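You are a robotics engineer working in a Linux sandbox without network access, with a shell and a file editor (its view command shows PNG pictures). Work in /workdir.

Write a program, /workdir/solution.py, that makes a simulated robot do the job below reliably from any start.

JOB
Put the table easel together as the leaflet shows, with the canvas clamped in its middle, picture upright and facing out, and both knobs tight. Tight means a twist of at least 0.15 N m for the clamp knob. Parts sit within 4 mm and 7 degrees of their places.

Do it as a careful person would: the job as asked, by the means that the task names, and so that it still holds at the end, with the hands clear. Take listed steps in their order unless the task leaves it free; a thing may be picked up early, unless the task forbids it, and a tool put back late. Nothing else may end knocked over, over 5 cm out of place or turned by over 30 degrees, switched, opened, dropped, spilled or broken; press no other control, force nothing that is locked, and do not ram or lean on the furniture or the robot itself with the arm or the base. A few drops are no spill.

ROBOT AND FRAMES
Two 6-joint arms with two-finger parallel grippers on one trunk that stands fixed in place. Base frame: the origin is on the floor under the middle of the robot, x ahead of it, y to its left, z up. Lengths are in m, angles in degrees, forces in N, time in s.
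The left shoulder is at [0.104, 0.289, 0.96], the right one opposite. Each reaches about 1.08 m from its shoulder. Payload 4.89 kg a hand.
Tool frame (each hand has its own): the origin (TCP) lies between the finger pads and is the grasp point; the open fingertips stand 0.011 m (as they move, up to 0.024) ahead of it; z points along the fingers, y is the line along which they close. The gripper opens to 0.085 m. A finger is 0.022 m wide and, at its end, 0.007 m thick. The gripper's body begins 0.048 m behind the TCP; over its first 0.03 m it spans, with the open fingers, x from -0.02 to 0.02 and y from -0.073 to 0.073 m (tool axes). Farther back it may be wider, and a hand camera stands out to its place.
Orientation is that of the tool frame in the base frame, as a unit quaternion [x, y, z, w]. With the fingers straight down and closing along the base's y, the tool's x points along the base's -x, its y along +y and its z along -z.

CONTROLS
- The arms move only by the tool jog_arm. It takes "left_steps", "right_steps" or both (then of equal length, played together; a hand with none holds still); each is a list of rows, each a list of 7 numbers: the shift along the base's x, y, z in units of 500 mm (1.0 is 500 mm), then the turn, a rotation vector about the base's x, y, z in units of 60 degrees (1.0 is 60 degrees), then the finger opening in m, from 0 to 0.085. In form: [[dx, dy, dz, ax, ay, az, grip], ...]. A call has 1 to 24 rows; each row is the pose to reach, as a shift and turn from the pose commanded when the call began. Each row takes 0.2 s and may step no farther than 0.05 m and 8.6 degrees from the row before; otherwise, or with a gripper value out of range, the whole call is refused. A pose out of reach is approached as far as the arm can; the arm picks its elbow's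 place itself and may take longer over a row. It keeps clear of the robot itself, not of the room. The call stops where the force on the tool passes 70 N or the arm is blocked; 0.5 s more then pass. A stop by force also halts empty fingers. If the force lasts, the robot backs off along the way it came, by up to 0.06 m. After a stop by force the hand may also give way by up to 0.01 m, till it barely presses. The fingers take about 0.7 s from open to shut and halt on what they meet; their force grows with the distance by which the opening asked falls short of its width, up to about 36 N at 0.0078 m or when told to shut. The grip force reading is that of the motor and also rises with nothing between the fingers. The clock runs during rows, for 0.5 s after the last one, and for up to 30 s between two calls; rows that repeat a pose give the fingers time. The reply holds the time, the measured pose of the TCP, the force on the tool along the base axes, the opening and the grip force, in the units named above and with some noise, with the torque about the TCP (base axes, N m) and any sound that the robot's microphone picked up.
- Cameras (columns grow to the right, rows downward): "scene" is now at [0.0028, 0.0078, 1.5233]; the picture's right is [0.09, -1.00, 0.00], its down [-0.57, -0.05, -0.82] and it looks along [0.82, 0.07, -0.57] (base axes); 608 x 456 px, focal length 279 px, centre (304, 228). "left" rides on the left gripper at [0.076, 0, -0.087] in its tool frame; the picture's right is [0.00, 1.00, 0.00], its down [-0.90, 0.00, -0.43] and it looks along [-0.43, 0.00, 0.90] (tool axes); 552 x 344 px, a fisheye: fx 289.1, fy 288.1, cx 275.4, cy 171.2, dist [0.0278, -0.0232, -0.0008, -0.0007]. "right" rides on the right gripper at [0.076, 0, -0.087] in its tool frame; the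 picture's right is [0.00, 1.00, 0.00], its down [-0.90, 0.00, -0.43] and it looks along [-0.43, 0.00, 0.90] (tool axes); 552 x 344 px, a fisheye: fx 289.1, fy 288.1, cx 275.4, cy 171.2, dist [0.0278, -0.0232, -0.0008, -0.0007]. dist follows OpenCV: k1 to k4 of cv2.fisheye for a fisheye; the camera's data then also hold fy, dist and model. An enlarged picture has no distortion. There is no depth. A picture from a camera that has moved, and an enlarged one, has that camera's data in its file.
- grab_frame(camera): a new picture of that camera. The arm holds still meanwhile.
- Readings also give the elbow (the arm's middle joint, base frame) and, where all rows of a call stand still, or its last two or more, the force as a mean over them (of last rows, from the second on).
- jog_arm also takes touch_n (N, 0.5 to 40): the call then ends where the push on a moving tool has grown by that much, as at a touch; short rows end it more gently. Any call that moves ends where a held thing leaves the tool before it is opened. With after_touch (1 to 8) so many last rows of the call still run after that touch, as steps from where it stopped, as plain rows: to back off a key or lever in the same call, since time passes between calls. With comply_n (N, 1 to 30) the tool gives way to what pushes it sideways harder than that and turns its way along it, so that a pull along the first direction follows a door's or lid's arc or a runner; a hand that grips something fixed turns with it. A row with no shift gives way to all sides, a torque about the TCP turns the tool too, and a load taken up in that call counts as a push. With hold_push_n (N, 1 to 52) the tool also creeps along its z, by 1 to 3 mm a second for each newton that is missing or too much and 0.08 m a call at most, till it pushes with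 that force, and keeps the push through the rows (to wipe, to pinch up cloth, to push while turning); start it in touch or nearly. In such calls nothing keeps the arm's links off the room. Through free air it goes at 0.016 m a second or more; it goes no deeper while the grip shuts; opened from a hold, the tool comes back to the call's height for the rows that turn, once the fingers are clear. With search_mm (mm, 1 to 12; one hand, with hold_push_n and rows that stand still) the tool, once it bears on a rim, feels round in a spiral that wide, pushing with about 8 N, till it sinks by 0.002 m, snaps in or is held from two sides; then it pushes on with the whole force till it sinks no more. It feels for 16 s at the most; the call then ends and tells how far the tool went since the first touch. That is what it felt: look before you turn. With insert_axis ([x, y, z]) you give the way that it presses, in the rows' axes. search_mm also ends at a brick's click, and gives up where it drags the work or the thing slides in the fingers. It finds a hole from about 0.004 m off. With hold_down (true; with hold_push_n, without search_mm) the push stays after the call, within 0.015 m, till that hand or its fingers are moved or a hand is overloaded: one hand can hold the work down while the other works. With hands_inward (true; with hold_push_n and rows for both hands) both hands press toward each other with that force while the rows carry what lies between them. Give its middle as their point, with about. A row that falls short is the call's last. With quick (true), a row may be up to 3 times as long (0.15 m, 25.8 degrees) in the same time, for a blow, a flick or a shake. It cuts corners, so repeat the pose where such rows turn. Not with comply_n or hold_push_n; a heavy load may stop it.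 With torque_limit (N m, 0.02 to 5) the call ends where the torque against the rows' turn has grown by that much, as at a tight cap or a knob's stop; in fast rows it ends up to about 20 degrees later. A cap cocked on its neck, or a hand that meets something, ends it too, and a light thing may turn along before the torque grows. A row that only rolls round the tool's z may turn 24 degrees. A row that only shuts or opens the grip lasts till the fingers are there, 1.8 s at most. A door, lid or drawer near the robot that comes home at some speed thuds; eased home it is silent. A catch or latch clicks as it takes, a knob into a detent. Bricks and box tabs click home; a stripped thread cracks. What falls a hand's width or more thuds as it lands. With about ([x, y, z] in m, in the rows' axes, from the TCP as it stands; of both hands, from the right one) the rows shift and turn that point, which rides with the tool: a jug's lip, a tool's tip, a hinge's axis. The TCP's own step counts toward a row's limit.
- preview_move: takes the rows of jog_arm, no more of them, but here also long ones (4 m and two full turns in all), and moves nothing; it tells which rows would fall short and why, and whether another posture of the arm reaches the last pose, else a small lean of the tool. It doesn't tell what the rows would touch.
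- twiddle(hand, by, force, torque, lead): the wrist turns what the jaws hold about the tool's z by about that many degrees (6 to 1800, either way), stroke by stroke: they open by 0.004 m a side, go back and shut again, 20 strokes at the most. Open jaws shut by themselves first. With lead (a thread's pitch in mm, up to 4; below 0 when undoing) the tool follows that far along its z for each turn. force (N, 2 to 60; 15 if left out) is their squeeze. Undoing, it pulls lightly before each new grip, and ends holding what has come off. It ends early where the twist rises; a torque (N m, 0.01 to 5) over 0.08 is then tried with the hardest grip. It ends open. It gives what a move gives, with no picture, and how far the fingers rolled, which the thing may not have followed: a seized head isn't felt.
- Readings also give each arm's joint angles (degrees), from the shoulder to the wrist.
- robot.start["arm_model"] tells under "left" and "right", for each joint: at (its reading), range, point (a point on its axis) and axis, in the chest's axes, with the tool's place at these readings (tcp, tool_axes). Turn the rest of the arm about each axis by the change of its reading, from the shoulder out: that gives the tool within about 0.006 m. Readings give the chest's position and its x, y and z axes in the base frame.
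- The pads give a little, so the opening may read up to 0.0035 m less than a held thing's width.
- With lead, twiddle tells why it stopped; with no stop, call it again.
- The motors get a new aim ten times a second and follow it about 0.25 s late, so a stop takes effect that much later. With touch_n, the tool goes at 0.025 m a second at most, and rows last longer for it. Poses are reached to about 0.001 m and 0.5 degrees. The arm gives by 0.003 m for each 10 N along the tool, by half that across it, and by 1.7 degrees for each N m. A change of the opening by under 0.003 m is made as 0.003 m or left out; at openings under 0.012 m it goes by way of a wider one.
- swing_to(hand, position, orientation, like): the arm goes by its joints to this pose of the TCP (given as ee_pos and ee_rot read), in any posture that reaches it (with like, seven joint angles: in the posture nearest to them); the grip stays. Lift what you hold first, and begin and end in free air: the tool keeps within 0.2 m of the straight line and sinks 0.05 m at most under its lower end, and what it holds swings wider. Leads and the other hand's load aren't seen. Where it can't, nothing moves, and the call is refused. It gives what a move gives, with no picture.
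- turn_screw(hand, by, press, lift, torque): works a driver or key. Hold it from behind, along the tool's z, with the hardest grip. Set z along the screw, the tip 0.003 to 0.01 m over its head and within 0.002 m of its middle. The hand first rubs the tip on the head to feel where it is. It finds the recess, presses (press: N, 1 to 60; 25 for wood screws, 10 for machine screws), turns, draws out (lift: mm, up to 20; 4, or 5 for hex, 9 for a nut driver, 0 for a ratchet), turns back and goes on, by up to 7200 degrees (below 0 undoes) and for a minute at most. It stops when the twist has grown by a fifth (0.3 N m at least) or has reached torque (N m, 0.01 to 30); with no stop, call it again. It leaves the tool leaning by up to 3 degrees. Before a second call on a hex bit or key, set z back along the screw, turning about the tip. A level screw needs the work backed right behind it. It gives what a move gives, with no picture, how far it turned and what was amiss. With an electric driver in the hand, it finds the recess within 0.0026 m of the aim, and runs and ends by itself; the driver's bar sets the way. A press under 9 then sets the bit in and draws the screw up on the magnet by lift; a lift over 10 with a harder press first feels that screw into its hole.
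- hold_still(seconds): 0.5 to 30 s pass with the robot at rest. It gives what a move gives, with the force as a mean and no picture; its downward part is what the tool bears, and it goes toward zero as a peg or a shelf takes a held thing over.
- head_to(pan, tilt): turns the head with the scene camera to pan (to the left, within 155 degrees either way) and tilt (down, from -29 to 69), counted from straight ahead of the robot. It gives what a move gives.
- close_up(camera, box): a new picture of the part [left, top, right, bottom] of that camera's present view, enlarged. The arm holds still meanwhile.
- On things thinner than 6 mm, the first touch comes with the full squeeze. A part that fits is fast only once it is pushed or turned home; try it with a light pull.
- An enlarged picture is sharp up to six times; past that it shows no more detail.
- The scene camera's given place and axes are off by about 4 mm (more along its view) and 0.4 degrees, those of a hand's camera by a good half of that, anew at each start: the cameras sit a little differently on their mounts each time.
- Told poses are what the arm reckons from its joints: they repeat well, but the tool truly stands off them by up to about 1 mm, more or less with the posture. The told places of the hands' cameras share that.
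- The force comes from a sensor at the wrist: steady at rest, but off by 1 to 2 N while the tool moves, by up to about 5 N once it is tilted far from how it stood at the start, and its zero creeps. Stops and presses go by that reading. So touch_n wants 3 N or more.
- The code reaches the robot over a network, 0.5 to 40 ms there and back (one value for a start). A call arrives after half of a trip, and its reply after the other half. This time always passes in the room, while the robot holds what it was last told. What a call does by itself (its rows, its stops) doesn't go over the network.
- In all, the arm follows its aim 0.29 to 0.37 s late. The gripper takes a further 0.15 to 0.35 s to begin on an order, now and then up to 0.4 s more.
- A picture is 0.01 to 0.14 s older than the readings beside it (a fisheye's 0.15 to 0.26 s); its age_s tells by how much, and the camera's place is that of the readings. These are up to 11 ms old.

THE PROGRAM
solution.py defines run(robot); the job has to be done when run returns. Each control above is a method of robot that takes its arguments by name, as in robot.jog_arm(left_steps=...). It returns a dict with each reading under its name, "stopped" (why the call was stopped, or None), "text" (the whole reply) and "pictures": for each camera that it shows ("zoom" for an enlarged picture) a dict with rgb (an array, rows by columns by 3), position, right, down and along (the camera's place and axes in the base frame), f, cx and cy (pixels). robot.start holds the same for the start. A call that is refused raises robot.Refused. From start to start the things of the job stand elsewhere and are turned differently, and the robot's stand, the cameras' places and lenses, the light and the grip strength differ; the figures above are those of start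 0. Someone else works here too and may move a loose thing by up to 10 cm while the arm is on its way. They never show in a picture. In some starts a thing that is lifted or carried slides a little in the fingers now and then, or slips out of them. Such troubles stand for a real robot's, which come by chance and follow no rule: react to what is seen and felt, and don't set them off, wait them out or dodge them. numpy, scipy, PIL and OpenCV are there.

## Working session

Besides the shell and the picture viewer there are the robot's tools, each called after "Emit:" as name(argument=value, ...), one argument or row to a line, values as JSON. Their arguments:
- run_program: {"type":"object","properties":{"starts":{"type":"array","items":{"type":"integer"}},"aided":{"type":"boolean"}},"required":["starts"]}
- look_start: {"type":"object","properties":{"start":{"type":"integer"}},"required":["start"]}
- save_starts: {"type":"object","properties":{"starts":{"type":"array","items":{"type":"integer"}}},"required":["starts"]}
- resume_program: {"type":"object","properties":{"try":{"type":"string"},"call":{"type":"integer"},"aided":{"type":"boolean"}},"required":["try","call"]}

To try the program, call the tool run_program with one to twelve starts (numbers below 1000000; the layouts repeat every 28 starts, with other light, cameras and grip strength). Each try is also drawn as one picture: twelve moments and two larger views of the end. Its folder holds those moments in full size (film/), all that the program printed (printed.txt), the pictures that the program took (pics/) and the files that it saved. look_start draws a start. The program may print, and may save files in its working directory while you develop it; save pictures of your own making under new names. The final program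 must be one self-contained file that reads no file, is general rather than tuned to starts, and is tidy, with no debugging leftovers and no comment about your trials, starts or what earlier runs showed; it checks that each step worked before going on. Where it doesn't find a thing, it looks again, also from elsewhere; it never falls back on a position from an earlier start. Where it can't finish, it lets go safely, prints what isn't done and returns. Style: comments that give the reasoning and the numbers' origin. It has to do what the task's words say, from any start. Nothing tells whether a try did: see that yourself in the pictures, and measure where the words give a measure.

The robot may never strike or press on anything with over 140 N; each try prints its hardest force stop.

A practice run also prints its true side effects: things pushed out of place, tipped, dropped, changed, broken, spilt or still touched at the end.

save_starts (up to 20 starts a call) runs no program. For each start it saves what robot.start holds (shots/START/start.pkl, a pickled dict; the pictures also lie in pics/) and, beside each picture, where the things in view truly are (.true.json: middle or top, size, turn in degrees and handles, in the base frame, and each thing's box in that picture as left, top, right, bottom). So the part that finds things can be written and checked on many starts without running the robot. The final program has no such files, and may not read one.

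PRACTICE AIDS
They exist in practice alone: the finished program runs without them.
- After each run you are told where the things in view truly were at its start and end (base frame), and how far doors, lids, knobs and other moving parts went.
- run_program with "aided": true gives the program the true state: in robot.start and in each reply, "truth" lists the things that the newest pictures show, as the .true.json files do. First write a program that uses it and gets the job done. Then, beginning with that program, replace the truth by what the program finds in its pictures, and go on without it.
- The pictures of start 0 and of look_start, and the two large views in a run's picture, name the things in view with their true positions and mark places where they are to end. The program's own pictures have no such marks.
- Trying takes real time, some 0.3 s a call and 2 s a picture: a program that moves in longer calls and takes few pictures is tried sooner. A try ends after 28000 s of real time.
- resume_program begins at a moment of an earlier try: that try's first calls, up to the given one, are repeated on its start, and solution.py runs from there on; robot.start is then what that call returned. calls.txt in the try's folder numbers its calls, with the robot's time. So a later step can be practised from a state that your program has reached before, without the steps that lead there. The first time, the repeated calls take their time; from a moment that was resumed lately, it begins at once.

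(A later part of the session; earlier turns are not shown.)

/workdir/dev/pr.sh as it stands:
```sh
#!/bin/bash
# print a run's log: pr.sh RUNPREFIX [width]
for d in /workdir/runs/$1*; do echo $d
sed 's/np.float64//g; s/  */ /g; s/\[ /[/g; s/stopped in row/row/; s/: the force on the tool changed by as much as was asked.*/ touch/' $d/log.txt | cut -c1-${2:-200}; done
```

```bash
cd /workdir/dev; wc -l s*.py; ./pr.sh 028 200 | head -300
```

```text
    83 s0_head.py
   145 s1_shape.py
   171 s2_parts.py
    98 s3_arm.py
   271 s4_vision.py
   274 s5_rig.py
   105 s6_survey.py
   247 s6x_find.py
   431 s7_handle.py
   520 s8_easel.py
  2345 total
/workdir/runs/028_start0
[55s c30] best_fit clamp 4 3 2 0.67 [-23.61 -337.12 22.54] r[177.68 -24.38 6.09]
[55s c30] spot_in clamp 4 [-23.61 -337.12 22.54] r[177.68 -24.38 6.09] 8s
[80s c34] best_fit clamp 2 1 2 0.56 [-22.91 -337.06 23.08] r[176.79 -24.29 10.39]
[80s c34] best_fit clamp 2 4 2 0.81 [-22.32 -337.26 8.05] r[-0.45 -1.9 -15.68]
[80s c34] confirm clamp True
[80s c34] best_fit cup 4 3 2 0.73 [-47.87 -192.97 0.36] r[-1.17 -0.13 177.82]
[80s c34] spot_in cup 4 [-47.87 -192.97 0.36] r[-1.17 -0.13 177.82] 7s
[98s c38] best_fit cup 2 1 2 0.81 [-47.54 -193.64 0.46] r[-0.67 0.91 177.81]
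[98s c38] best_fit cup 2 2 2 0.81 [-47.54 -193.64 0.46] r[-0.67 0.91 177.81]
[98s c38] confirm cup True
[98s c38] best_fit knob 4 3 2 0.76 [-148.02 -304.19 0.34] r[-0.97 -1. 47.72]
[98s c38] spot_in knob 4 [-148.02 -304.19 0.34] r[-0.97 -1. 47.72] 5s
[112s c42] best_fit knob 2 1 2 0.87 [-147.7 -304.2 0.34] r[0.16 0.22 47.73]
[112s c42] best_fit knob 2 2 2 0.87 [-147.69 -304.21 0.34] r[0.12 0.22 47.73]
[112s c42] confirm knob True
[112s c42] best_fit knob 4 3 2 0.67 [181.9 -273.58 4.09] r[159.12 80.93 -0.71]
[112s c42] spot_in knob 4 [181.9 -273.58 4.09] r[159.12 80.93 -0.71] 5s
[138s c52] best_fit knob 2 1 2 0.83 [181.9 -273.67 4.45] r[160.19 81.48 1.01]
[138s c52] best_fit knob 2 2 2 0.83 [181.9 -273.67 4.45] r[160.19 81.48 1.01]
[138s c52] confirm knob True
[138s c52] saved state.pkl
[138s c52] FOUND clamp (array([-30., -335., 12.]), 2)
[138s c52] FOUND cup (array([-48., -193., 21.]), 1)
[138s c52] FOUND knob (array([-148., -304., 8.]), 0)
[138s c52] FOUND knob (array([182., -274., -4.]), 179)
[138s c52] pick ('right', (0.016), '[-0. -5.8 86.64] r[-119.27 119.27 15.7 ]', array([0., 0., 1.]), 'skew', 0, 'passes', 0) 0.1s
[153s c54] STOP jog_arm row 2 (right hand): the held thing left the tool; the commanded pose is now the measured one
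/workdir/runs/028_start13
[57s c31] best_fit clamp 4 3 2 0.91 [-28.62 -348.14 3.15] r[0.32 9.02 -5.42]
[57s c31] spot_in clamp 4 [-28.62 -348.14 3.15] r[0.32 9.02 -5.42] 7s
[81s c35] best_fit clamp 2 1 2 0.89 [-27.67 -348.17 3.07] r[0.26 8.31 -5.49]
[81s c35] best_fit clamp 2 4 2 0.89 [-27.66 -348.16 3.06] r[0.26 8.28 -5.49]
[81s c35] confirm clamp True
[81s c35] best_fit cup 4 3 2 0.64 [-158.02 -346.15 1.28] r[-2.53 3.1 -71.02]
[81s c35] spot_in cup 4 [-158.02 -346.15 1.28] r[-2.53 3.1 -71.02] 5s
[97s c39] best_fit cup 2 1 2 0.77 [-154.26 -346.41 0.03] r[0.12 -0.49 -71.03]
[97s c39] best_fit cup 2 2 2 0.77 [-154.25 -346.41 0.03] r[0.13 -0.5 -71.03]
[97s c39] confirm cup True
[97s c39] best_fit knob 4 1 2 0.81 [-16.35 -204.25 0.34] r[-1.04 -0.01 -43.21]
[97s c39] spot_in knob 4 [-16.35 -204.25 0.34] r[-1.04 -0.01 -43.21] 5s
[110s c44] best_fit knob 2 1 2 0.84 [-15.78 -204.05 -0.75] r[-0.39 0.25 -43.21]
[110s c44] best_fit knob 2 2 2 0.84 [-15.78 -204.04 -0.76] r[-0.39 0.25 -43.21]
[110s c44] confirm knob True
[110s c44] best_fit knob 4 3 2 0.53 [28.7 -467.83 4.67] r[49.85 13.16 138.52]
[110s c44] spot_in knob 4 [28.7 -467.83 4.67] r[49.85 13.16 138.52] 5s
[129s c50] best_fit knob 2 1 2 0.48 [31.36 -471.21 11.54] r[85.51 24.31 123.79]
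[129s c50] best_fit knob 2 2 2 0.47 [30.79 -470.42 13.25] r[85.55 24.63 123.89]
[129s c50] best_fit knob 2 1 8 0.52 [35.21 -466.4 4.62] r[89.04 25.17 121.78]
[129s c50] best_fit knob 2 2 2 0.54 [35.73 -467.2 2.83] r[89.01 25.5 121.91]
[129s c50] confirm knob False
[148s c57] best_fit knob 3 3 2 0.61 [30.62 -112. 9.53] r[-67.22 -57.2 -65.48]
[148s c57] spot_in knob 3 [30.62 -112. 9.53] r[-67.22 -57.2 -65.48] 5s
[163s c64] best_fit knob 2 1 2 0.37 [28.77 -109.53 9.73] r[-78.34 -59.55 -65.95]
[163s c64] best_fit knob 2 2 2 0.39 [29.09 -93.48 5.26] r[78.52 -63.94 62.06]
[163s c64] best_fit knob 2 1 8 0.4 [23.97 -101.19 -2.52] r[-64.16 -53.49 -67.96]
[163s c64] best_fit knob 2 2 2 0.56 [23.97 -97.16 -2.78] r[-50.95 -43.72 -72.2 ]
[163s c64] confirm knob False
[177s c71] best_fit knob 3 3 2 0.7 [164.77 -282.51 0.93] r[-25.8 93.09 -64.92]
[177s c71] spot_in knob 3 [164.77 -282.51 0.93] r[-25.8 93.09 -64.92] 5s
[192s c78] best_fit knob 2 1 2 0.81 [164.66 -282.43 1.65] r[-25.93 93.31 -64.76]
[192s c78] best_fit knob 2 2 2 0.81 [164.64 -282.46 1.68] r[-25.89 93.32 -64.8 ]
[192s c78] confirm knob True
[192s c78] saved state.pkl
[192s c78] FOUND clamp (array([-35., -347., 9.]), 8)
[192s c78] FOUND cup (array([-154., -346., 21.]), 0)
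[192s c78] FOUND knob (array([-16., -204., 7.]), 0)
[192s c78] FOUND knob (array([172., -286., 2.]), 90)
[192s c78] pick None 0.0s
[192s c78] any_hold right 0.016 0.044 [105.69 -335.79 108.67] r[-86.61 98.28 39.39] [0. 0. 1.] skew 10 12.5s
[230s c85] see_lying True [109.81 -279.28 -0.42] r[0.08 0.02 -0.09]
[237s c88] take True right 0.0211 23.4 [0.08 -0. 0.37] r[0. -0.22 -0. ]
[247s c92] SOUND heard thud, thud
[250s c92] NOTE heard: thud, thud
[250s c92] saved state1.pkl
[250s c92] == usable knob {'left': [0.08, 0.2, 0.35], 'right': []} 0.0s
[250s c92] pick None 1.4s
[250s c92] any_hold right 0.028 0.05 [165.63 -291.93 17.7 ] r[1.28 138.15 4.37] [0. 0. 1.] skew 27 7.3s
[265s c95] see_lying True [163.98 -282.14 1.68] r[-25.31 93.68 -65.35]
[271s c98] take True right 0.0285 24.7 [-0.18 -0. 0.24] r[-0. 0.13 -0. ]
[274s c99] pick ('left', 0.028, '[-7.84 -13.57 18.2 ] r[-50.79 87.97 44.15]', array([0., 0., 1.]), 'skew', 0, 'passes', 0) 0.0s
[285s c104] STOP jog_arm row 18 (right hand) touch
[292s c106] set_down [-125.9 -110.23 12.43] r[-78.84 38.63 10.97]
[300s c110] best_fit knob 2 1 2 0.43 [-124.9 -108.42 10.7 ] r[-75.5 38.94 9.46]
[300s c110] best_fit knob 2 1 8 0.83 [-130.05 -105.68 13.05] r[-68.11 58.72 -10.12]
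[300s c110] best_fit knob 2 2 2 0.83 [-130.05 -105.69 13.06] r[-68.22 58.77 -10.08]
[300s c110] confirm knob True
[300s c110] pick ('right', 0.016, '[-8.2 -14.2 8. ] r[29.58 110.4 110.4 ]', array([0., 0., 1.]), 'skew', 0, 'passes', 1) 0.5s
[315s c115] see_lying True [-130.01 -105.29 14.18] r[-67.52 57.72 -9.79]
[321s c118] take True right 0.0159 25.0 [0.44 0. 0.05] r[0. -0.11 0. ]
[340s c126] see_held 0.81 [(0.8, 145.0), (0.82, 78.0)] grasp [-10.78 -14.83 7.62] r[30.16 109.87 111.17]
[349s c129] take True left 0.0274 25.2 [0.19 0. 0.65] r[-0. 0.06 0. ]
[353s c131] handed to left [-103.06 -126.56 163.25] r[-42.7 -57.62 14.52]
[353s c131] FETCHED knob 0
[361s c134] SOUND heard thud, thud, thud, thud
[363s c134] NOTE heard: thud, thud, thud, thud
/workdir/runs/028_start15
[56s c30] best_fit clamp 4 3 2 0.55 [-48.61 -304.22 16.7 ] r[-6.99 178.83 -0.14]
[56s c30] spot_in clamp 4 [-48.61 -304.22 16.7 ] r[-6.99 178.83 -0.14] 9s
[80s c34] best_fit clamp 2 1 2 0.56 [-49.02 -304.81 18.78] r[7. -178.59 0.49]
[80s c34] best_fit clamp 2 4 2 0.81 [-45.89 -304.51 3.32] r[13.68 0.39 -174.94]
[80s c34] confirm clamp True
[80s c34] best_fit cup 4 2 2 0.66 [-124.78 -379.01 0.41] r[0.43 0.81 166.49]
[80s c34] spot_in cup 4 [-124.78 -379.01 0.41] r[0.43 0.81 166.49] 5s
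[96s c38] best_fit cup 2 1 2 0.77 [-123.95 -379.77 0.16] r[-0.78 0.62 166.49]
[96s c38] best_fit cup 2 2 2 0.77 [-123.95 -379.77 0.16] r[-0.79 0.62 166.49]
[96s c38] confirm cup True
[96s c38] best_fit knob 4 3 2 0.82 [-123.08 -312.13 0.62] r[-3.46 -0.62 -170.79]
[96s c38] spot_in knob 4 [-123.08 -312.13 0.62] r[-3.46 -0.62 -170.79] 5s
[110s c42] best_fit knob 2 1 2 0.83 [-122.33 -312.42 0.24] r[0.03 0.37 -170.83]
[110s c42] best_fit knob 2 2 2 0.83 [-122.32 -312.42 0.24] r[0.06 0.37 -170.83]
[110s c42] confirm knob True
[110s c42] best_fit knob 4 3 2 0.45 [38.46 -465.71 19.76] r[-55.55 -128.21 25.72]
[110s c42] spot_in knob 4 [38.46 -465.71 19.76] r[-55.55 -128.21 25.72] 5s
[126s c47] best_fit knob 2 1 2 0.29 [40.83 -470.47 14.99] r[-52.61 -140.55 39.23]
[126s c47] best_fit knob 2 2 2 0.35 [35.7 -475.97 1.99] r[36.44 40.14 130.77]
[126s c47] best_fit knob 2 1 8 0.42 [31.06 -468.01 20.43] r[-44.95 -99.32 34.63]
[126s c47] best_fit knob 2 2 2 0.41 [30.66 -468.55 21.76] r[-44.91 -99.26 34.64]
[126s c47] confirm knob False
[142s c54] best_fit knob 3 3 2 0.66 [31.08 -111.65 11.48] r[-68. -67.3 -69.72]
[142s c54] spot_in knob 3 [31.08 -111.65 11.48] r[-68. -67.3 -69.72] 4s
[155s c58] best_fit knob 2 1 2 0.4 [30.41 -110.45 11.55] r[-67.83 -73.97 -63.05]
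[155s c58] best_fit knob 2 2 2 0.47 [30.12 -96.61 6.3 ] r[50.46 -51.38 79.66]
[155s c58] best_fit knob 2 1 8 0.42 [23.81 -104.37 3.79] r[-68.51 -64.01 -73.02]
[155s c58] best_fit knob 2 2 2 0.64 [26.85 -89.22 1.53] r[87.74 -87.74 54.84]
[155s c58] confirm knob True
[155s c58] saved state.pkl
[155s c58] FOUND clamp (array([-39., -304., 9.]), 9)
[155s c58] FOUND cup (array([-124., -380., 21.]), 1)
[155s c58] FOUND knob (array([-122., -312., 8.]), 0)
[155s c58] FOUND knob (array([27., -96., -2.]), 116)
[155s c58] pick ('right', (0.016), '[-0. -5.8 86.64] r[-119.27 119.27 15.7 ]', array([0., 0., 1.]), 'skew', 0, 'passes', 0) 0.1s
[183s c64] see_lying True [109.52 -279.17 -0.16] r[0.39 0.08 0.08]
[189s c67] take True right 0.016 43.6 [0.36 0. -0.23] r[0. -0.04 0. ]
[199s c71] SOUND heard thud, thud, thud
[201s c71] NOTE heard: thud, thud, thud
[201s c71] saved state1.pkl
/workdir/runs/028_start19
[58s c31] best_fit clamp 4 3 2 0.9 [21.71 -190.97 7.39] r[-0.23 -0.48 -38.69]
[58s c31] spot_in clamp 4 [21.71 -190.97 7.39] r[-0.23 -0.48 -38.69] 8s
[84s c35] best_fit clamp 2 1 2 0.91 [22.03 -190.94 7.64] r[-0.24 -0.66 -38.65]
[84s c35] best_fit clamp 2 4 2 0.91 [22.03 -190.94 7.64] r[-0.24 -0.66 -38.65]
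[84s c35] confirm clamp True
[84s c35] best_fit cup 4 3 2 0.67 [-122.72 -394.88 -0.44] r[0.07 -1.16 32.12]
[84s c35] spot_in cup 4 [-122.72 -394.88 -0.44] r[0.07 -1.16 32.12] 6s
[102s c40] best_fit cup 2 1 2 0.71 [-123.22 -395.47 0.88] r[-0.57 -0. 32.11]
[102s c40] best_fit cup 2 2 2 0.71 [-123.23 -395.46 0.88] r[-0.57 0. 32.11]
[102s c40] confirm cup True
[102s c40] best_fit knob 4 1 2 0.8 [-114.78 -284.25 0.5 ] r[-0.48 1.43 23.18]
[102s c40] spot_in knob 4 [-114.78 -284.25 0.5 ] r[-0.48 1.43 23.18] 4s
[115s c44] best_fit knob 2 1 2 0.81 [-114.2 -283.89 1.39] r[0.16 -0.1 23.19]
[115s c44] best_fit knob 2 2 2 0.81 [-114.2 -283.9 1.38] r[0.12 -0.1 23.19]
[115s c44] confirm knob True
[115s c44] best_fit knob 4 3 2 0.51 [36.39 -469.48 21.33] r[-69.84 -123.63 29.69]
[115s c44] spot_in knob 4 [36.39 -469.48 21.33] r[-69.84 -123.63 29.69] 5s
[132s c49] best_fit knob 2 1 2 0.34 [34.43 -471.28 14.28] r[-62.88 -109.34 36.03]
[132s c49] best_fit knob 2 2 2 0.4 [37.04 -471.57 13.38] r[-55.89 -95.01 41.07]
[132s c49] best_fit knob 2 1 8 0.45 [38.62 -471.83 7.96] r[-55.4 -95.32 41.28]
[132s c49] best_fit knob 2 2 2 0.47 [38.98 -471.32 6.81] r[-55.03 -95.09 41.67]
[132s c49] confirm knob False
[146s c56] best_fit knob 3 2 2 0.69 [165.79 -327.91 1.42] r[-65.11 72.4 -71.26]
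[146s c56] spot_in knob 3 [165.79 -327.91 1.42] r[-65.11 72.4 -71.26] 5s
[170s c65] best_fit knob 2 1 2 0.81 [165.91 -327.08 1.83] r[-65.13 74.13 -71.72]
[170s c65] best_fit knob 2 2 2 0.81 [165.91 -327.08 1.83] r[-65.14 74.14 -71.71]
[170s c65] confirm knob True
[170s c65] saved state.pkl
[170s c65] FOUND clamp (array([16., -186., 12.]), 1)
[170s c65] FOUND cup (array([-123., -395., 22.]), 1)
[170s c65] FOUND knob (array([-114., -284., 9.]), 0)
[170s c65] FOUND knob (array([174., -328., 2.]), 90)
[170s c65] pick ('right', (0.016), '[-0. -8.2 93.7] r[-110.4 110.4 29.58]', array([0., 0., 1.]), 'skew', 0, 'passes', 0) 0.1s
[198s c73] see_lying True [109.35 -278.6 -0.47] r[0.31 0.02 -0.06]
[205s c76] take True right 0.016 21.9 [-0.3 0. -0.82] r[0. 0.31 0. ]
[214s c80] SOUND heard thud
[216s c80] NOTE heard: thud
[216s c80] saved state1.pkl
[216s c80] == usable knob {'left': [0.08, 0.2, 0.35], 'right': []} 0.0s
[216s c80] pick ('right', 0.028, '[-0. -15.29 6.4 ] r[-58.11 58.11 75.73]', array([0., 0., 1.]), 'skew', 0, 'passes', 1) 1.3s
[224s c83] see_lying True [165.88 -327.14 1.48] r[-65.54 73.23 -71.03]
[230s c86] take True right 0.0265 21.8 [0.2 0. 0.05] r[0. 0.15 0. ]
[249s c97] see_held 0.78 [(0.96, 22.0), (0.77, 204.0)] grasp [0.65 -14.81 6.02] r[-57.57 58.28 76.15]
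[258s c100] take True left 0.0277 22.4 [-0.43 -0. -1.73] r[0. 0.47 -0. ]
[262s c102] handed to left [-112.73 28.61 83.3 ] r[-29.94 14.41 -46.01]
[262s c102] FETCHED knob 0
[268s c104] SOUND heard thud, thud
[269s c104] NOTE heard: thud, thud
/workdir/runs/028_start24
[56s c30] best_fit clamp 4 3 2 0.9 [-4.99 -225.63 7.08] r[0.57 0.27 -109.25]
[56s c30] spot_in clamp 4 [-4.99 -225.63 7.08] r[0.57 0.27 -109.25] 8s
[81s c34] best_fit clamp 2 1 2 0.9 [-4.7 -226.52 6.84] r[0.16 0.02 -109.25]
[81s c34] best_fit clamp 2 4 2 0.9 [-4.7 -226.52 6.84] r[0.14 0.01 -109.25]
[81s c34] confirm clamp True
[81s c34] best_fit cup 4 2 2 0.7 [58.24 -370.02 0.45] r[-2.27 0.7 -159.21]
[81s c34] spot_in cup 4 [58.24 -370.02 0.45] r[-2.27 0.7 -159.21] 5s
[98s c40] best_fit cup 2 1 2 0.83 [58.74 -370.98 0.65] r[-0.04 -0.43 -159.22]
[98s c40] best_fit cup 2 2 2 0.83 [58.74 -370.98 0.65] r[-0.04 -0.43 -159.22]
[98s c40] confirm cup True
[98s c40] best_fit knob 4 2 2 0.8 [-168.22 -285.34 -8.54] r[-13.76 -20.45 64.99]
[98s c40] spot_in knob 4 [-168.22 -285.34 -8.54] r[-13.76 -20.45 64.99] 4s
[114s c46] best_fit knob 2 1 2 0.84 [-168.1 -285.66 -8.07] r[-13.96 -20.88 64.97]
[114s c46] best_fit knob 2 2 2 0.84 [-168.11 -285.66 -8.08] r[-13.94 -20.84 64.97]
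[114s c46] confirm knob True
[114s c46] best_fit knob 4 3 2 0.74 [182.28 -199.26 -12.15] r[-1.06 1.11 21.36]
[114s c46] spot_in knob 4 [182.28 -199.26 -12.15] r[-1.06 1.11 21.36] 6s
[139s c55] best_fit knob 2 1 2 0.78 [181.75 -200.02 -11.51] r[-0.14 1.24 21.37]
[139s c55] best_fit knob 2 2 2 0.78 [181.73 -200.03 -11.5 ] r[-0.14 1.35 21.37]
[139s c55] confirm knob True
[139s c55] saved state.pkl
[139s c55] FOUND clamp (array([-2., -219., 11.]), 0)
[139s c55] FOUND cup (array([59., -371., 22.]), 0)
[139s c55] FOUND knob (array([-171., -286., -1.]), 24)
[139s c55] FOUND knob (array([182., -200., -4.]), 1)
[139s c55] pick ('right', (0.016), '[-0. -0. 85.4] r[-127.28 -127.28 -0. ]', array([0., 0., 1.]), 'skew', 0, 'passes', 0) 0.1s
[159s c61] see_lying True [109.98 -281.28 -0.41] r[-0.38 0. -0.05]
[165s c64] take True right 0.016 21.5 [-0.91 0. -0.12] r[-0. -0.19 0. ]
[175s c68] SOUND heard thud
[176s c68] NOTE heard: thud
[176s c68] saved state1.pkl
[176s c68] == usable knob {'left': [0.08, 0.2, 0.35], 'right': []} 0.0s
[176s c68] pick ('left', 0.028, '[6.48 -11.23 25.08] r[-121.03 69.88 63.01]', array([0., 0., 1.]), 'skew', 0, 'passes', 0) 0.0s
[185s c72] see_lying True [-168.75 -284.95 -8.35] r[-13.8 -20.71 65.18]
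[191s c75] take True left 0.0284 21.4 [-0.18 -0. -0.48] r[0. 0.15 -0. ]
[194s c76] FETCHED knob 0
[203s c79] SOUND heard thud, thud, thud, thud
[205s c79] NOTE heard: thud, thud, thud, thud
[205s c79] == usable knob {'left': [0.08, 0.2, 0.35], 'right': []} 0.0s
[205s c79] pick None 4.2s
[205s c79] any_hold right 0.028 0.042 [178.36 -200.4 19.42] r[-11.03 158.94 1.33] [0. 0. 1.] skew 1 9.7s
[205s c80] SOUND heard thud
[220s c80] NOTE heard: thud
[226s c82] see_lying False [181.73 -200.03 -11.5 ] r[-0.14 1.35 21.37]
[226s c82] Setback the knob isn't where it was
[246s c89] best_fit knob 2 1 2 0.22 [182.61 -198.79 -12.6 ] r[-5.5 -13.4 21.02]
[246s c89] best_fit knob 2 1 8 0.22 [176.5 -198.81 -14.26] r[1.84 -13.22 21.07]
[246s c89] confirm knob False
[254s c94] best_fit knob 3 1 2 0.81 [221.83 -241.9 -11.64] r[0.16 0.26 150.58]
[254s c94] spot_in knob 3 [221.83 -241.9 -11.64] r[0.16 0.26 150.58] 3s
[266s c100] best_fit knob 2 1 2 0.84 [221.74 -242.28 -11.4 ] r[0.5 0.09 150.58]
[266s c100] best_fit knob 2 2 2 0.84 [221.74 -242.29 -11.4 ] r[0.5 0.09 150.58]
[266s c100] confirm knob True
[266s c100] pick None 3.8s
[266s c100] any_hold right 0.028 0.042 [217.24 -245.02 19.29] r[-41.19 148.21 9.62] [0. 0. 1.] skew 1 12.3s
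[290s c103] see_lying True [221.21 -242.63 -11.72] r[-0.09 0.48 150.65]
[297s c106] take True right 0.0272 22.3 [-0.21 0. -0.13] r[-0. -0. 0.]
[300s c107] pick ('left', 0.028, '[12.88 -7.44 21.41] r[-130.36 34.93 91.28]', array([0., 0., 1.]), 'skew', 0, 'passes', 0) 0.0s
[311s c112] STOP jog_arm row 15 (right hand) touch
[318s c114] set_down [-117.41 -355.4 0.92] r[-0.26 -0.19 -179.64]
[325s c119] best_fit knob 2 1 2 0.86 [-117.05 -355.78 1.48] r[-0.42 0.27 -179.64]
[325s c119] confirm knob True
[325s c119] pick ('left', 0.028, '[12.88 -7.44 21.41] r[-130.36 34.93 91.28]', array([0., 0., 1.]), 'skew', 0, 'passes', 0) 0.0s
[340s c124] see_lying True [-117.35 -355.64 1.4 ] r[0.23 -0.51 -179.64]
[346s c127] take True left 0.0259 21.6 [0.01 0. -0.52] r[0. -0.36 0. ]
[349s c128] FETCHED knob 1
[359s c131] SOUND heard thud, thud
[360s c131] NOTE heard: thud, thud
/workdir/runs/028_start26
[57s c31] best_fit clamp 4 3 2 0.84 [197.67 -249.29 -3.45] r[-1.36 15.94 -8.1 ]
[57s c31] spot_in clamp 4 [197.67 -249.29 -3.45] r[-1.36 15.94 -8.1 ] 7s
[88s c37] best_fit clamp 2 1 2 0.89 [197.86 -248.76 -3.51] r[-1.41 15.99 -8.25]
[88s c37] best_fit clamp 2 4 2 0.89 [197.86 -248.76 -3.51] r[-1.41 15.99 -8.25]
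[88s c37] confirm clamp True
[88s c37] best_fit cup 4 3 2 0.7 [-64.12 -306.55 0.61] r[0.09 -0.89 -98.79]
[88s c37] spot_in cup 4 [-64.12 -306.55 0.61] r[0.09 -0.89 -98.79] 6s
[106s c43] best_fit cup 2 1 2 0.79 [-63.47 -306.34 -0.23] r[0.27 -0.65 -98.79]
[106s c43] best_fit cup 2 2 2 0.79 [-63.47 -306.34 -0.23] r[0.27 -0.65 -98.79]
[106s c43] confirm cup True
[106s c43] best_fit knob 4 3 2 0.72 [-134.22 -399.63 0.59] r[-0.23 1.02 144.81]
[106s c43] spot_in knob 4 [-134.22 -399.63 0.59] r[-0.23 1.02 144.81] 5s
[122s c50] best_fit knob 2 1 2 0.85 [-133.41 -399.08 0.03] r[-0.6 -0.12 144.81]
[122s c50] best_fit knob 2 2 2 0.85 [-133.41 -399.08 0.03] r[-0.61 -0.14 144.81]
[122s c50] confirm knob True
[122s c50] best_fit knob 4 3 2 0.72 [-155.47 -326.14 1.33] r[2.39 5.74 153.11]
[122s c50] spot_in knob 4 [-155.47 -326.14 1.33] r[2.39 5.74 153.11] 6s
[140s c56] best_fit knob 2 1 2 0.87 [-153.65 -324.95 0.04] r[-0.21 -0.16 153.23]
[140s c56] best_fit knob 2 2 2 0.87 [-153.65 -324.94 0.03] r[-0.2 -0.19 153.23]
[140s c56] confirm knob True
[140s c56] saved state.pkl
[140s c56] FOUND clamp (array([191., -248., 3.]), 16)
[140s c56] FOUND cup (array([-64., -306., 21.]), 1)
[140s c56] FOUND knob (array([-133., -399., 8.]), 0)
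[140s c56] FOUND knob (array([-154., -325., 8.]), 0)
[140s c56] pick ('right', (0.016), '[-0. -26.2 105.6] r[-100.84 -100.84 -41.77]', array([0., 0., 1.]), 'skew', 0, 'passes', 0) 0.0s
[162s c61] see_lying True [109.82 -279.78 -0.45] r[-0.05 0.04 0.02]
[168s c64] take True right 0.016 26.5 [-0.31 0. -0.12] r[-0. -0.16 -0. ]
[177s c68] SOUND heard thud
[179s c68] NOTE heard: thud
[179s c68] saved state1.pkl
[179s c68] == usable clamp {'left': [0.0, 0.0], 'right': []} 0.0s
[179s c68] pick None 4.9s
[179s c68] any_hold right 0.049 0.079 [178.95 -313.16 25.94] r[-137.84 -64.05 -40.25] [0. 0. 1.] skew 29 8.8s
[200s c71] see_lying True [197.75 -248.92 -2.03] r[-1.72 16.46 -8.09]
[206s c74] take True right 0.0527 26.9 [1.91 0. -3.06] r[-0. 0.25 0. ]
[209s c75] pick ('right', (0.049), '[-8.2 -32.86 24.66] r[-119.27 119.27 15.7 ]', array([0., 0., 1.]), 'skew', 20, 'passes', 1) 5.2s
[236s c84] STOP jog_arm row 14 (right hand) touch
[243s c86] set_down [-3.29 -222.61 7.48] r[5.66 3.56 -105.37]
[250s c91] best_fit clamp 2 1 2 0.66 [0.61 -214.79 6.96] r[0.17 0.01 -96.01]
[250s c91] confirm clamp True
[250s c91] pick ('right', (0.049), '[-8.2 -31.83 20.79] r[-119.27 119.27 15.7 ]', array([0., 0., 1.]), 'skew', 0, 'passes', 1) 0.8s
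[260s c95] see_lying True [11.31 -215.86 8. ] r[0. 0.31 -95.95]
[262s c97] STOP jog_arm row 11 (right hand) touch
```

```bash
cd /workdir/dev; ./pr.sh 028 200 | tail -n +301 | grep -v best_fit | head -250
```

```text
[267s c98] Setback the right hand didn't get the clamp
[284s c104] confirm clamp False
[299s c109] spot_in clamp 3 [-69.12 -157.65 2.54] r[8.05 6.87 -99.93] 9s
[315s c113] confirm clamp True
[315s c113] pick ('right', (0.049), '[-8.2 42.6 25.25] r[-127.28 127.28 0. ]', array([0., 0., 1.]), 'skew', 0, 'passes', 1) 0.9s
[323s c116] see_lying True [-69.07 -157.5 4.47] r[7.45 7.11 -99.94]
[330s c119] take True right 0.0491 26.6 [0.25 0. -0.33] r[0. -0.21 0. ]
[342s c125] see_held 0.87 [(0.86, 233.0), (0.88, 286.0)] grasp [-7.57 43.01 26.6 ] r[-127.34 126.98 -1.22]
[350s c128] take True left 0.0231 26.6 [-0.13 0. -0.46] r[0. -0.26 0. ]
[354s c130] handed to left [-104.42 -209.93 83.48] r[18.69 26.25 -26.16]
[354s c130] FETCHED clamp 1
[361s c133] SOUND heard thud, thud
[362s c133] NOTE heard: thud, thud
/workdir/runs/028_start27
[58s c30] spot_in clamp 4 [-61.14 -172.39 2.9 ] r[6.33 8.4 -74.54] 8s
[82s c34] confirm clamp True
[82s c34] spot_in cup 4 [237.26 -330.49 7.46] r[63.23 -71.78 -67.29] 5s
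[105s c42] confirm cup True
[105s c42] spot_in knob 4 [58.12 -198.94 0.12] r[-0.53 0.01 -71.84] 5s
[124s c51] confirm knob True
[124s c51] spot_in knob 4 [-74.59 -368.72 0.56] r[-0.43 2.42 -133.87] 5s
[141s c57] confirm knob True
[141s c57] saved state.pkl
[141s c57] FOUND clamp (array([-63., -166., 8.]), 9)
[141s c57] FOUND cup (array([215., -330., 8.]), 90)
[141s c57] FOUND knob (array([58., -199., 8.]), 0)
[141s c57] FOUND knob (array([-75., -370., 9.]), 0)
[141s c57] pick ('right', (0.016), '[-0. -8.2 93.7] r[-110.4 -110.4 -29.58]', array([0., 0., 1.]), 'skew', 0, 'passes', 0) 0.0s
[166s c63] see_lying True [109.72 -280.15 -0.81] r[-0.25 0. -0.02]
[172s c66] take True right 0.0161 20.5 [0.02 -0. -0.61] r[0. -0.28 0. ]
[181s c70] SOUND heard thud
[184s c70] NOTE heard: thud
[184s c70] saved state1.pkl
[184s c70] == usable cup {'left': [0.2, 0.4, 0.55, 0.82, 1.1, 1.43], 'right': [0.2, 0.27, 0.4, 0.52, 0.55, 0.83]} 0.1s
[184s c70] pick ('right', 0.04, '[0. 11.92 36.34] r[94.15 -94.15 49.01]', array([0., 0., 1.]), 'skew', 0, 'passes', 0) 0.0s
[190s c73] see_lying True [235.88 -331.05 8.6 ] r[63.91 -72.57 -66.86]
[197s c76] take True right 0.0397 20.9 [0.1 0. -0.65] r[0. -0.05 -0. ]
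[200s c77] FETCHED cup 0
[207s c80] SOUND heard thud, thud, thud
[209s c80] NOTE heard: thud, thud, thud
/workdir/runs/028_start3
[57s c31] spot_in clamp 4 [-80.31 -347.87 3.34] r[6.68 7.26 -87.64] 8s
[80s c35] confirm clamp True
[80s c35] spot_in cup 4 [-139.51 -234.16 0.13] r[-0.65 0.36 -127.12] 5s
[97s c39] confirm cup True
[97s c39] spot_in knob 4 [-53.33 -280.37 0.41] r[-0.37 0.37 -36.99] 5s
[112s c45] confirm knob True
[112s c45] spot_in knob 4 [167.72 -267.07 -9.18] r[-0.29 25.03 -0.94] 7s
[139s c56] confirm knob True
[139s c56] saved state.pkl
[139s c56] FOUND clamp (array([-80., -340., 8.]), 9)
[139s c56] FOUND cup (array([-139., -234., 21.]), 0)
[139s c56] FOUND knob (array([-53., -280., 9.]), 0)
[139s c56] FOUND knob (array([171., -267., -0.]), 25)
[139s c56] pick ('right', (0.016), '[-0. -8.2 93.7] r[-110.4 -110.4 -29.58]', array([0., 0., 1.]), 'skew', 0, 'passes', 0) 0.0s
[155s c58] STOP jog_arm row 1 (right hand): the held thing left the tool; the commanded pose is now the measured one
/workdir/runs/028_start5
[55s c30] spot_in clamp 4 None 8s
[81s c35] spot_in clamp 3 [174.08 -272.05 -0.29] r[5.62 0.66 168.74] 5s
[98s c42] confirm clamp True
[98s c42] spot_in cup 4 [-16.39 -385. 0.14] r[0.42 0.5 -70.14] 6s
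[117s c48] confirm cup True
[117s c48] spot_in knob 4 [13.63 -203.24 0.37] r[0.25 0.96 113.85] 4s
[130s c52] confirm knob True
[130s c52] spot_in knob 4 [-154.12 -219.25 0.18] r[-1.39 0.34 32.07] 6s
[145s c56] confirm knob True
[145s c56] saved state.pkl
[145s c56] FOUND clamp (array([182., -274., 4.]), 4)
[145s c56] FOUND cup (array([-17., -385., 22.]), 0)
[145s c56] FOUND knob (array([14., -204., 9.]), 0)
[145s c56] FOUND knob (array([-154., -220., 8.]), 0)
[145s c56] pick ('right', (0.016), '[-0. -5.8 86.64] r[-119.27 119.27 15.7 ]', array([0., 0., 1.]), 'skew', 0, 'passes', 0) 0.1s
[169s c63] see_lying True [109.59 -279.16 0.16] r[0.37 -0.08 -0.09]
[175s c66] take True right 0.0161 22.3 [-0.24 0. -0.59] r[0. -0.03 0. ]
[184s c70] SOUND heard thud, thud
[186s c70] NOTE heard: thud, thud
[186s c70] saved state1.pkl
[186s c70] == usable clamp {'left': [0.0, 0.0], 'right': [0.0, 0.0]} 0.0s
[186s c70] pick ('right', (0.049), '[-8.2 23.82 24.67] r[110.4 110.4 -29.58]', array([0., 0., 1.]), 'skew', 0, 'passes', 2) 4.8s
[197s c73] see_lying True [174.04 -272.76 0.55] r[6.13 0.99 168.59]
[203s c76] take True right 0.0492 23.0 [-0.43 0. -0.78] r[0. 0.11 -0. ]
[218s c83] see_held 0.88 [(0.89, 262.0), (0.87, 402.0)] grasp [-7.59 24.68 27.52] r[110.56 110.57 -29.84]
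[227s c86] take True left 0.0161 22.9 [-0.41 0. -0.38] r[-0. 0.13 -0. ]
[230s c88] handed to left [-101.74 -275.26 113.22] r[17.27 -32.38 167.23]
[258s c99] see_held 0.9 [(0.89, 240.0), (0.92, 173.0)] grasp [5.91 -8.03 7.8 ] r[42.16 -100.76 -100.89]
[267s c102] take True right 0.0232 23.4 [-0.14 0. -0.07] r[0. 0.15 0. ]
[270s c104] handed to right [-96.02 -0.58 190.03] r[-73.12 7.27 112.53]
[270s c104] FETCHED clamp 0
[278s c107] SOUND heard thud, thud
[280s c107] NOTE heard: thud, thud
/workdir/runs/028_start6
[57s c31] spot_in clamp 4 [163.38 67.11 30.98] r[-0.16 -91.49 -0.65] 7s
[81s c35] confirm clamp True
[81s c35] spot_in cup 4 [-46.33 -157.09 0.66] r[-0.26 -0.08 177.33] 5s
[108s c40] confirm cup True
[108s c40] spot_in knob 4 [-59.94 -226.27 0. ] r[-0.76 0.2 -9.43] 5s
[121s c44] confirm knob True
[121s c44] spot_in knob 4 [-151.24 -244.38 0.12] r[-1.27 -1.7 -123.46] 5s
[134s c48] confirm knob True
[134s c48] saved state.pkl
[134s c48] FOUND clamp (array([178., 70., -25.]), 81)
[134s c48] FOUND cup (array([-46., -157., 22.]), 0)
[134s c48] FOUND knob (array([-60., -226., 8.]), 0)
[134s c48] FOUND knob (array([-151., -244., 8.]), 0)
[134s c48] pick ('right', (0.016), '[-0. -8.2 93.7] r[-110.4 -110.4 -29.58]', array([0., 0., 1.]), 'skew', 0, 'passes', 0) 0.1s
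[155s c53] see_lying True [110.25 -280.35 -0.54] r[-0.21 0.03 0.03]
[161s c56] take True right 0.016 21.7 [0.34 0. -0.89] r[-0. -0.07 0. ]
[171s c60] SOUND heard thud
[173s c60] NOTE heard: thud
[173s c60] saved state1.pkl
[173s c60] == usable clamp {'left': [0.0, 0.0], 'right': [0.0, 0.0]} 0.0s
[173s c60] pick None 7.1s
[173s c60] Setback no grasp for the clamp
[203s c66] confirm clamp False
[210s c71] spot_in clamp 3 None 7s
[223s c76] spot_in clamp 3 [190.06 125.79 92.64] r[6.89 56.12 12.15] 7s
[237s c80] confirm clamp False
[261s c86] spot_in clamp 3 [175.61 -234.17 -5.09] r[0.79 24.68 -2.71] 6s
[275s c90] confirm clamp True
[275s c90] pick None 0.2s
[275s c90] any_hold right 0.049 0.085 [169.28 -225.25 22.9 ] r[-68.54 129.91 40.27] [0. 0. 1.] skew 28 9.0s
[294s c94] see_lying True [175.78 -234.01 -4.25] r[0.6 26.01 -2.87]
[303s c98] take False right 0.0848 0.1 
[305s c99] Setback the right hand didn't get the clamp
[322s c105] confirm clamp True
[322s c105] pick None 0.2s
[322s c105] any_hold right 0.049 0.085 [164.01 -231.51 23.19] r[-128.59 -66.91 -37.04] [0. 0. 1.] skew 26 8.0s
[343s c110] see_lying True [170.55 -232.06 -2.29] r[-0.3 25.15 -4.69]
[353s c114] take False right 0.0852 0.1 
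[355s c115] Setback the right hand didn't get the clamp
[372s c121] confirm clamp True
[372s c121] pick None 0.2s
[372s c121] any_hold right 0.049 0.085 [171.84 -242.14 22.16] r[-64.33 132.33 39.13] [0. 0. 1.] skew 28 8.0s
[388s c124] see_lying True [179.59 -231.58 -4.37] r[1.56 25.98 -6.55]
[398s c128] take False right 0.0848 0.1 
[400s c129] Setback the right hand didn't get the clamp
/workdir/runs/028_start7
[56s c31] spot_in clamp 4 [65.69 -328.01 2.97] r[-0.25 8.58 4.59] 7s
[80s c35] confirm clamp True
[80s c35] spot_in cup 4 [-115.05 -249.91 0.39] r[-0.23 -0.46 70.19] 5s
[95s c39] confirm cup True
[95s c39] spot_in knob 4 [-37.2 -309.13 0.15] r[-0.36 0.65 -98.06] 5s
[108s c44] confirm knob True
[108s c44] spot_in knob 4 [-155. -174.95 0.16] r[-0.17 -0.03 38.57] 5s
[122s c48] confirm knob True
[122s c48] saved state.pkl
[122s c48] FOUND clamp (array([58., -328., 9.]), 9)
[122s c48] FOUND cup (array([-115., -250., 21.]), 0)
[122s c48] FOUND knob (array([-37., -309., 8.]), 0)
[122s c48] FOUND knob (array([-155., -175., 8.]), 0)
[122s c48] pick None 0.0s
[122s c48] any_hold right 0.016 0.043 [106.07 -335.36 106.44] r[-86.79 97.03 40.88] [0. 0. 1.] skew 9 14.3s
[160s c53] see_lying True [109.99 -278.76 -0.51] r[0.16 -0.03 -0.11]
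[166s c56] take True right 0.0196 42.6 [-1.26 0. -0.64] r[0. 0.1 -0. ]
[176s c60] SOUND heard thud, thud
[178s c60] NOTE heard: thud, thud
[178s c60] saved state1.pkl
[178s c60] == usable clamp {'left': [0.0, 0.0], 'right': []} 0.0s
[178s c60] pick ('right', (0.049), '[-8.2 -47.58 26.59] r[-119.27 119.27 15.7 ]', array([0., 0., 1.]), 'skew', 20, 'passes', 1) 5.2s
[188s c63] see_lying True [65.01 -328.67 3.17] r[-0.53 9.3 4.32]
[197s c67] take False right 0.0852 0.1 
[199s c68] Setback the right hand didn't get the clamp
[215s c74] confirm clamp True
[215s c74] pick ('right', (0.049), '[-8.2 -47.58 26.59] r[-119.27 119.27 15.7 ]', array([0., 0., 1.]), 'skew', 10, 'passes', 1) 0.5s
[222s c77] see_lying True [64.8 -330.04 3.46] r[-0.18 8.5 -2.96]
[228s c80] take True right 0.0524 41.9 [-0.46 0. -0.14] r[0. 0.04 0. ]
[243s c88] see_held 0.36 [(0.25, 335.0), (0.46, 426.0)] grasp [-8.99 -45.34 20.63] r[-119.41 115.26 16.98]
[243s c88] Setback the clamp isn't seen in the fingers
[262s c95] see_held 0.51 [(0.38, 391.0), (0.65, 371.0)] grasp [-9.41 -50.4 27.09] r[-109.21 109.96 21.25]
[273s c98] take True left 0.0232 43.8 [0.27 0. 0.28] r[0. 0.16 0. ]
[276s c100] handed to left [-80.87 -218.03 83.79] r[0.63 14.49 -43.42]
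[276s c100] FETCHED clamp 2
[284s c103] SOUND heard thud, thud
[286s c103] NOTE heard: thud, thud
/workdir/runs/028_start8
[56s c30] spot_in clamp 4 [-1.94 -340.04 5.06] r[-14.27 -1.83 170.35] 8s
[80s c34] confirm clamp True
[80s c34] spot_in cup 4 [-70.19 -302.41 0.74] r[0.18 -0.66 -86.9 ] 6s
[96s c38] confirm cup True
[96s c38] spot_in knob 4 [-50.16 -200.1 -0.04] r[0.49 0.56 176.3 ] 4s
[110s c43] confirm knob True
[110s c43] spot_in knob 4 [-167.74 -174.75 -6.5 ] r[-30.64 -27.85 29.53] 6s
[127s c48] confirm knob True
[127s c48] saved state.pkl
[127s c48] FOUND clamp (array([6., -341., 10.]), 9)
[127s c48] FOUND cup (array([-70., -302., 21.]), 1)
[127s c48] FOUND knob (array([-50., -200., 8.]), 0)
[127s c48] FOUND knob (array([-172., -172., -1.]), 41)
[127s c48] pick ('right', (0.016), '[-0. -8.2 93.7] r[-110.4 110.4 29.58]', array([0., 0., 1.]), 'skew', 0, 'passes', 0) 0.0s
[155s c55] see_lying True [109.97 -278.17 -0.47] r[0.49 0.12 0.07]
[161s c58] take True right 0.0159 21.9 [-0.2 0. -0.76] r[0. 0.15 0. ]
[170s c62] SOUND heard thud
[172s c62] NOTE heard: thud
[172s c62] saved state1.pkl
[172s c62] == usable knob {'left': [0.08, 0.2, 0.35], 'right': []} 0.0s
[172s c62] pick ('right', 0.028, '[0. -0. 32.33] r[-155.88 90. 0. ]', array([0., 0., 1.]), 'skew', 10, 'passes', 1) 7.5s
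[188s c66] see_lying True [-167.09 -174.66 -7.48] r[-30.5 -29.29 31.31]
[194s c69] take True right 0.0279 21.5 [0.18 -0. 0.3 ] r[0. -0.12 -0. ]
[212s c77] see_held 0.85 [(0.9, 179.0), (0.79, 134.0)] grasp [-1.92 -0.48 32.39] r[-151.44 87.48 -4.63]
[220s c80] take True left 0.0273 21.6 [-1.23 -0. -0.14] r[-0. 0.21 0. ]
[224s c82] handed to left [-68.53 -242.75 87.59] r[6.33 18. -66.54]
[224s c82] FETCHED knob 0
[232s c85] SOUND heard thud, thud
[234s c85] NOTE heard: thud, thud
```

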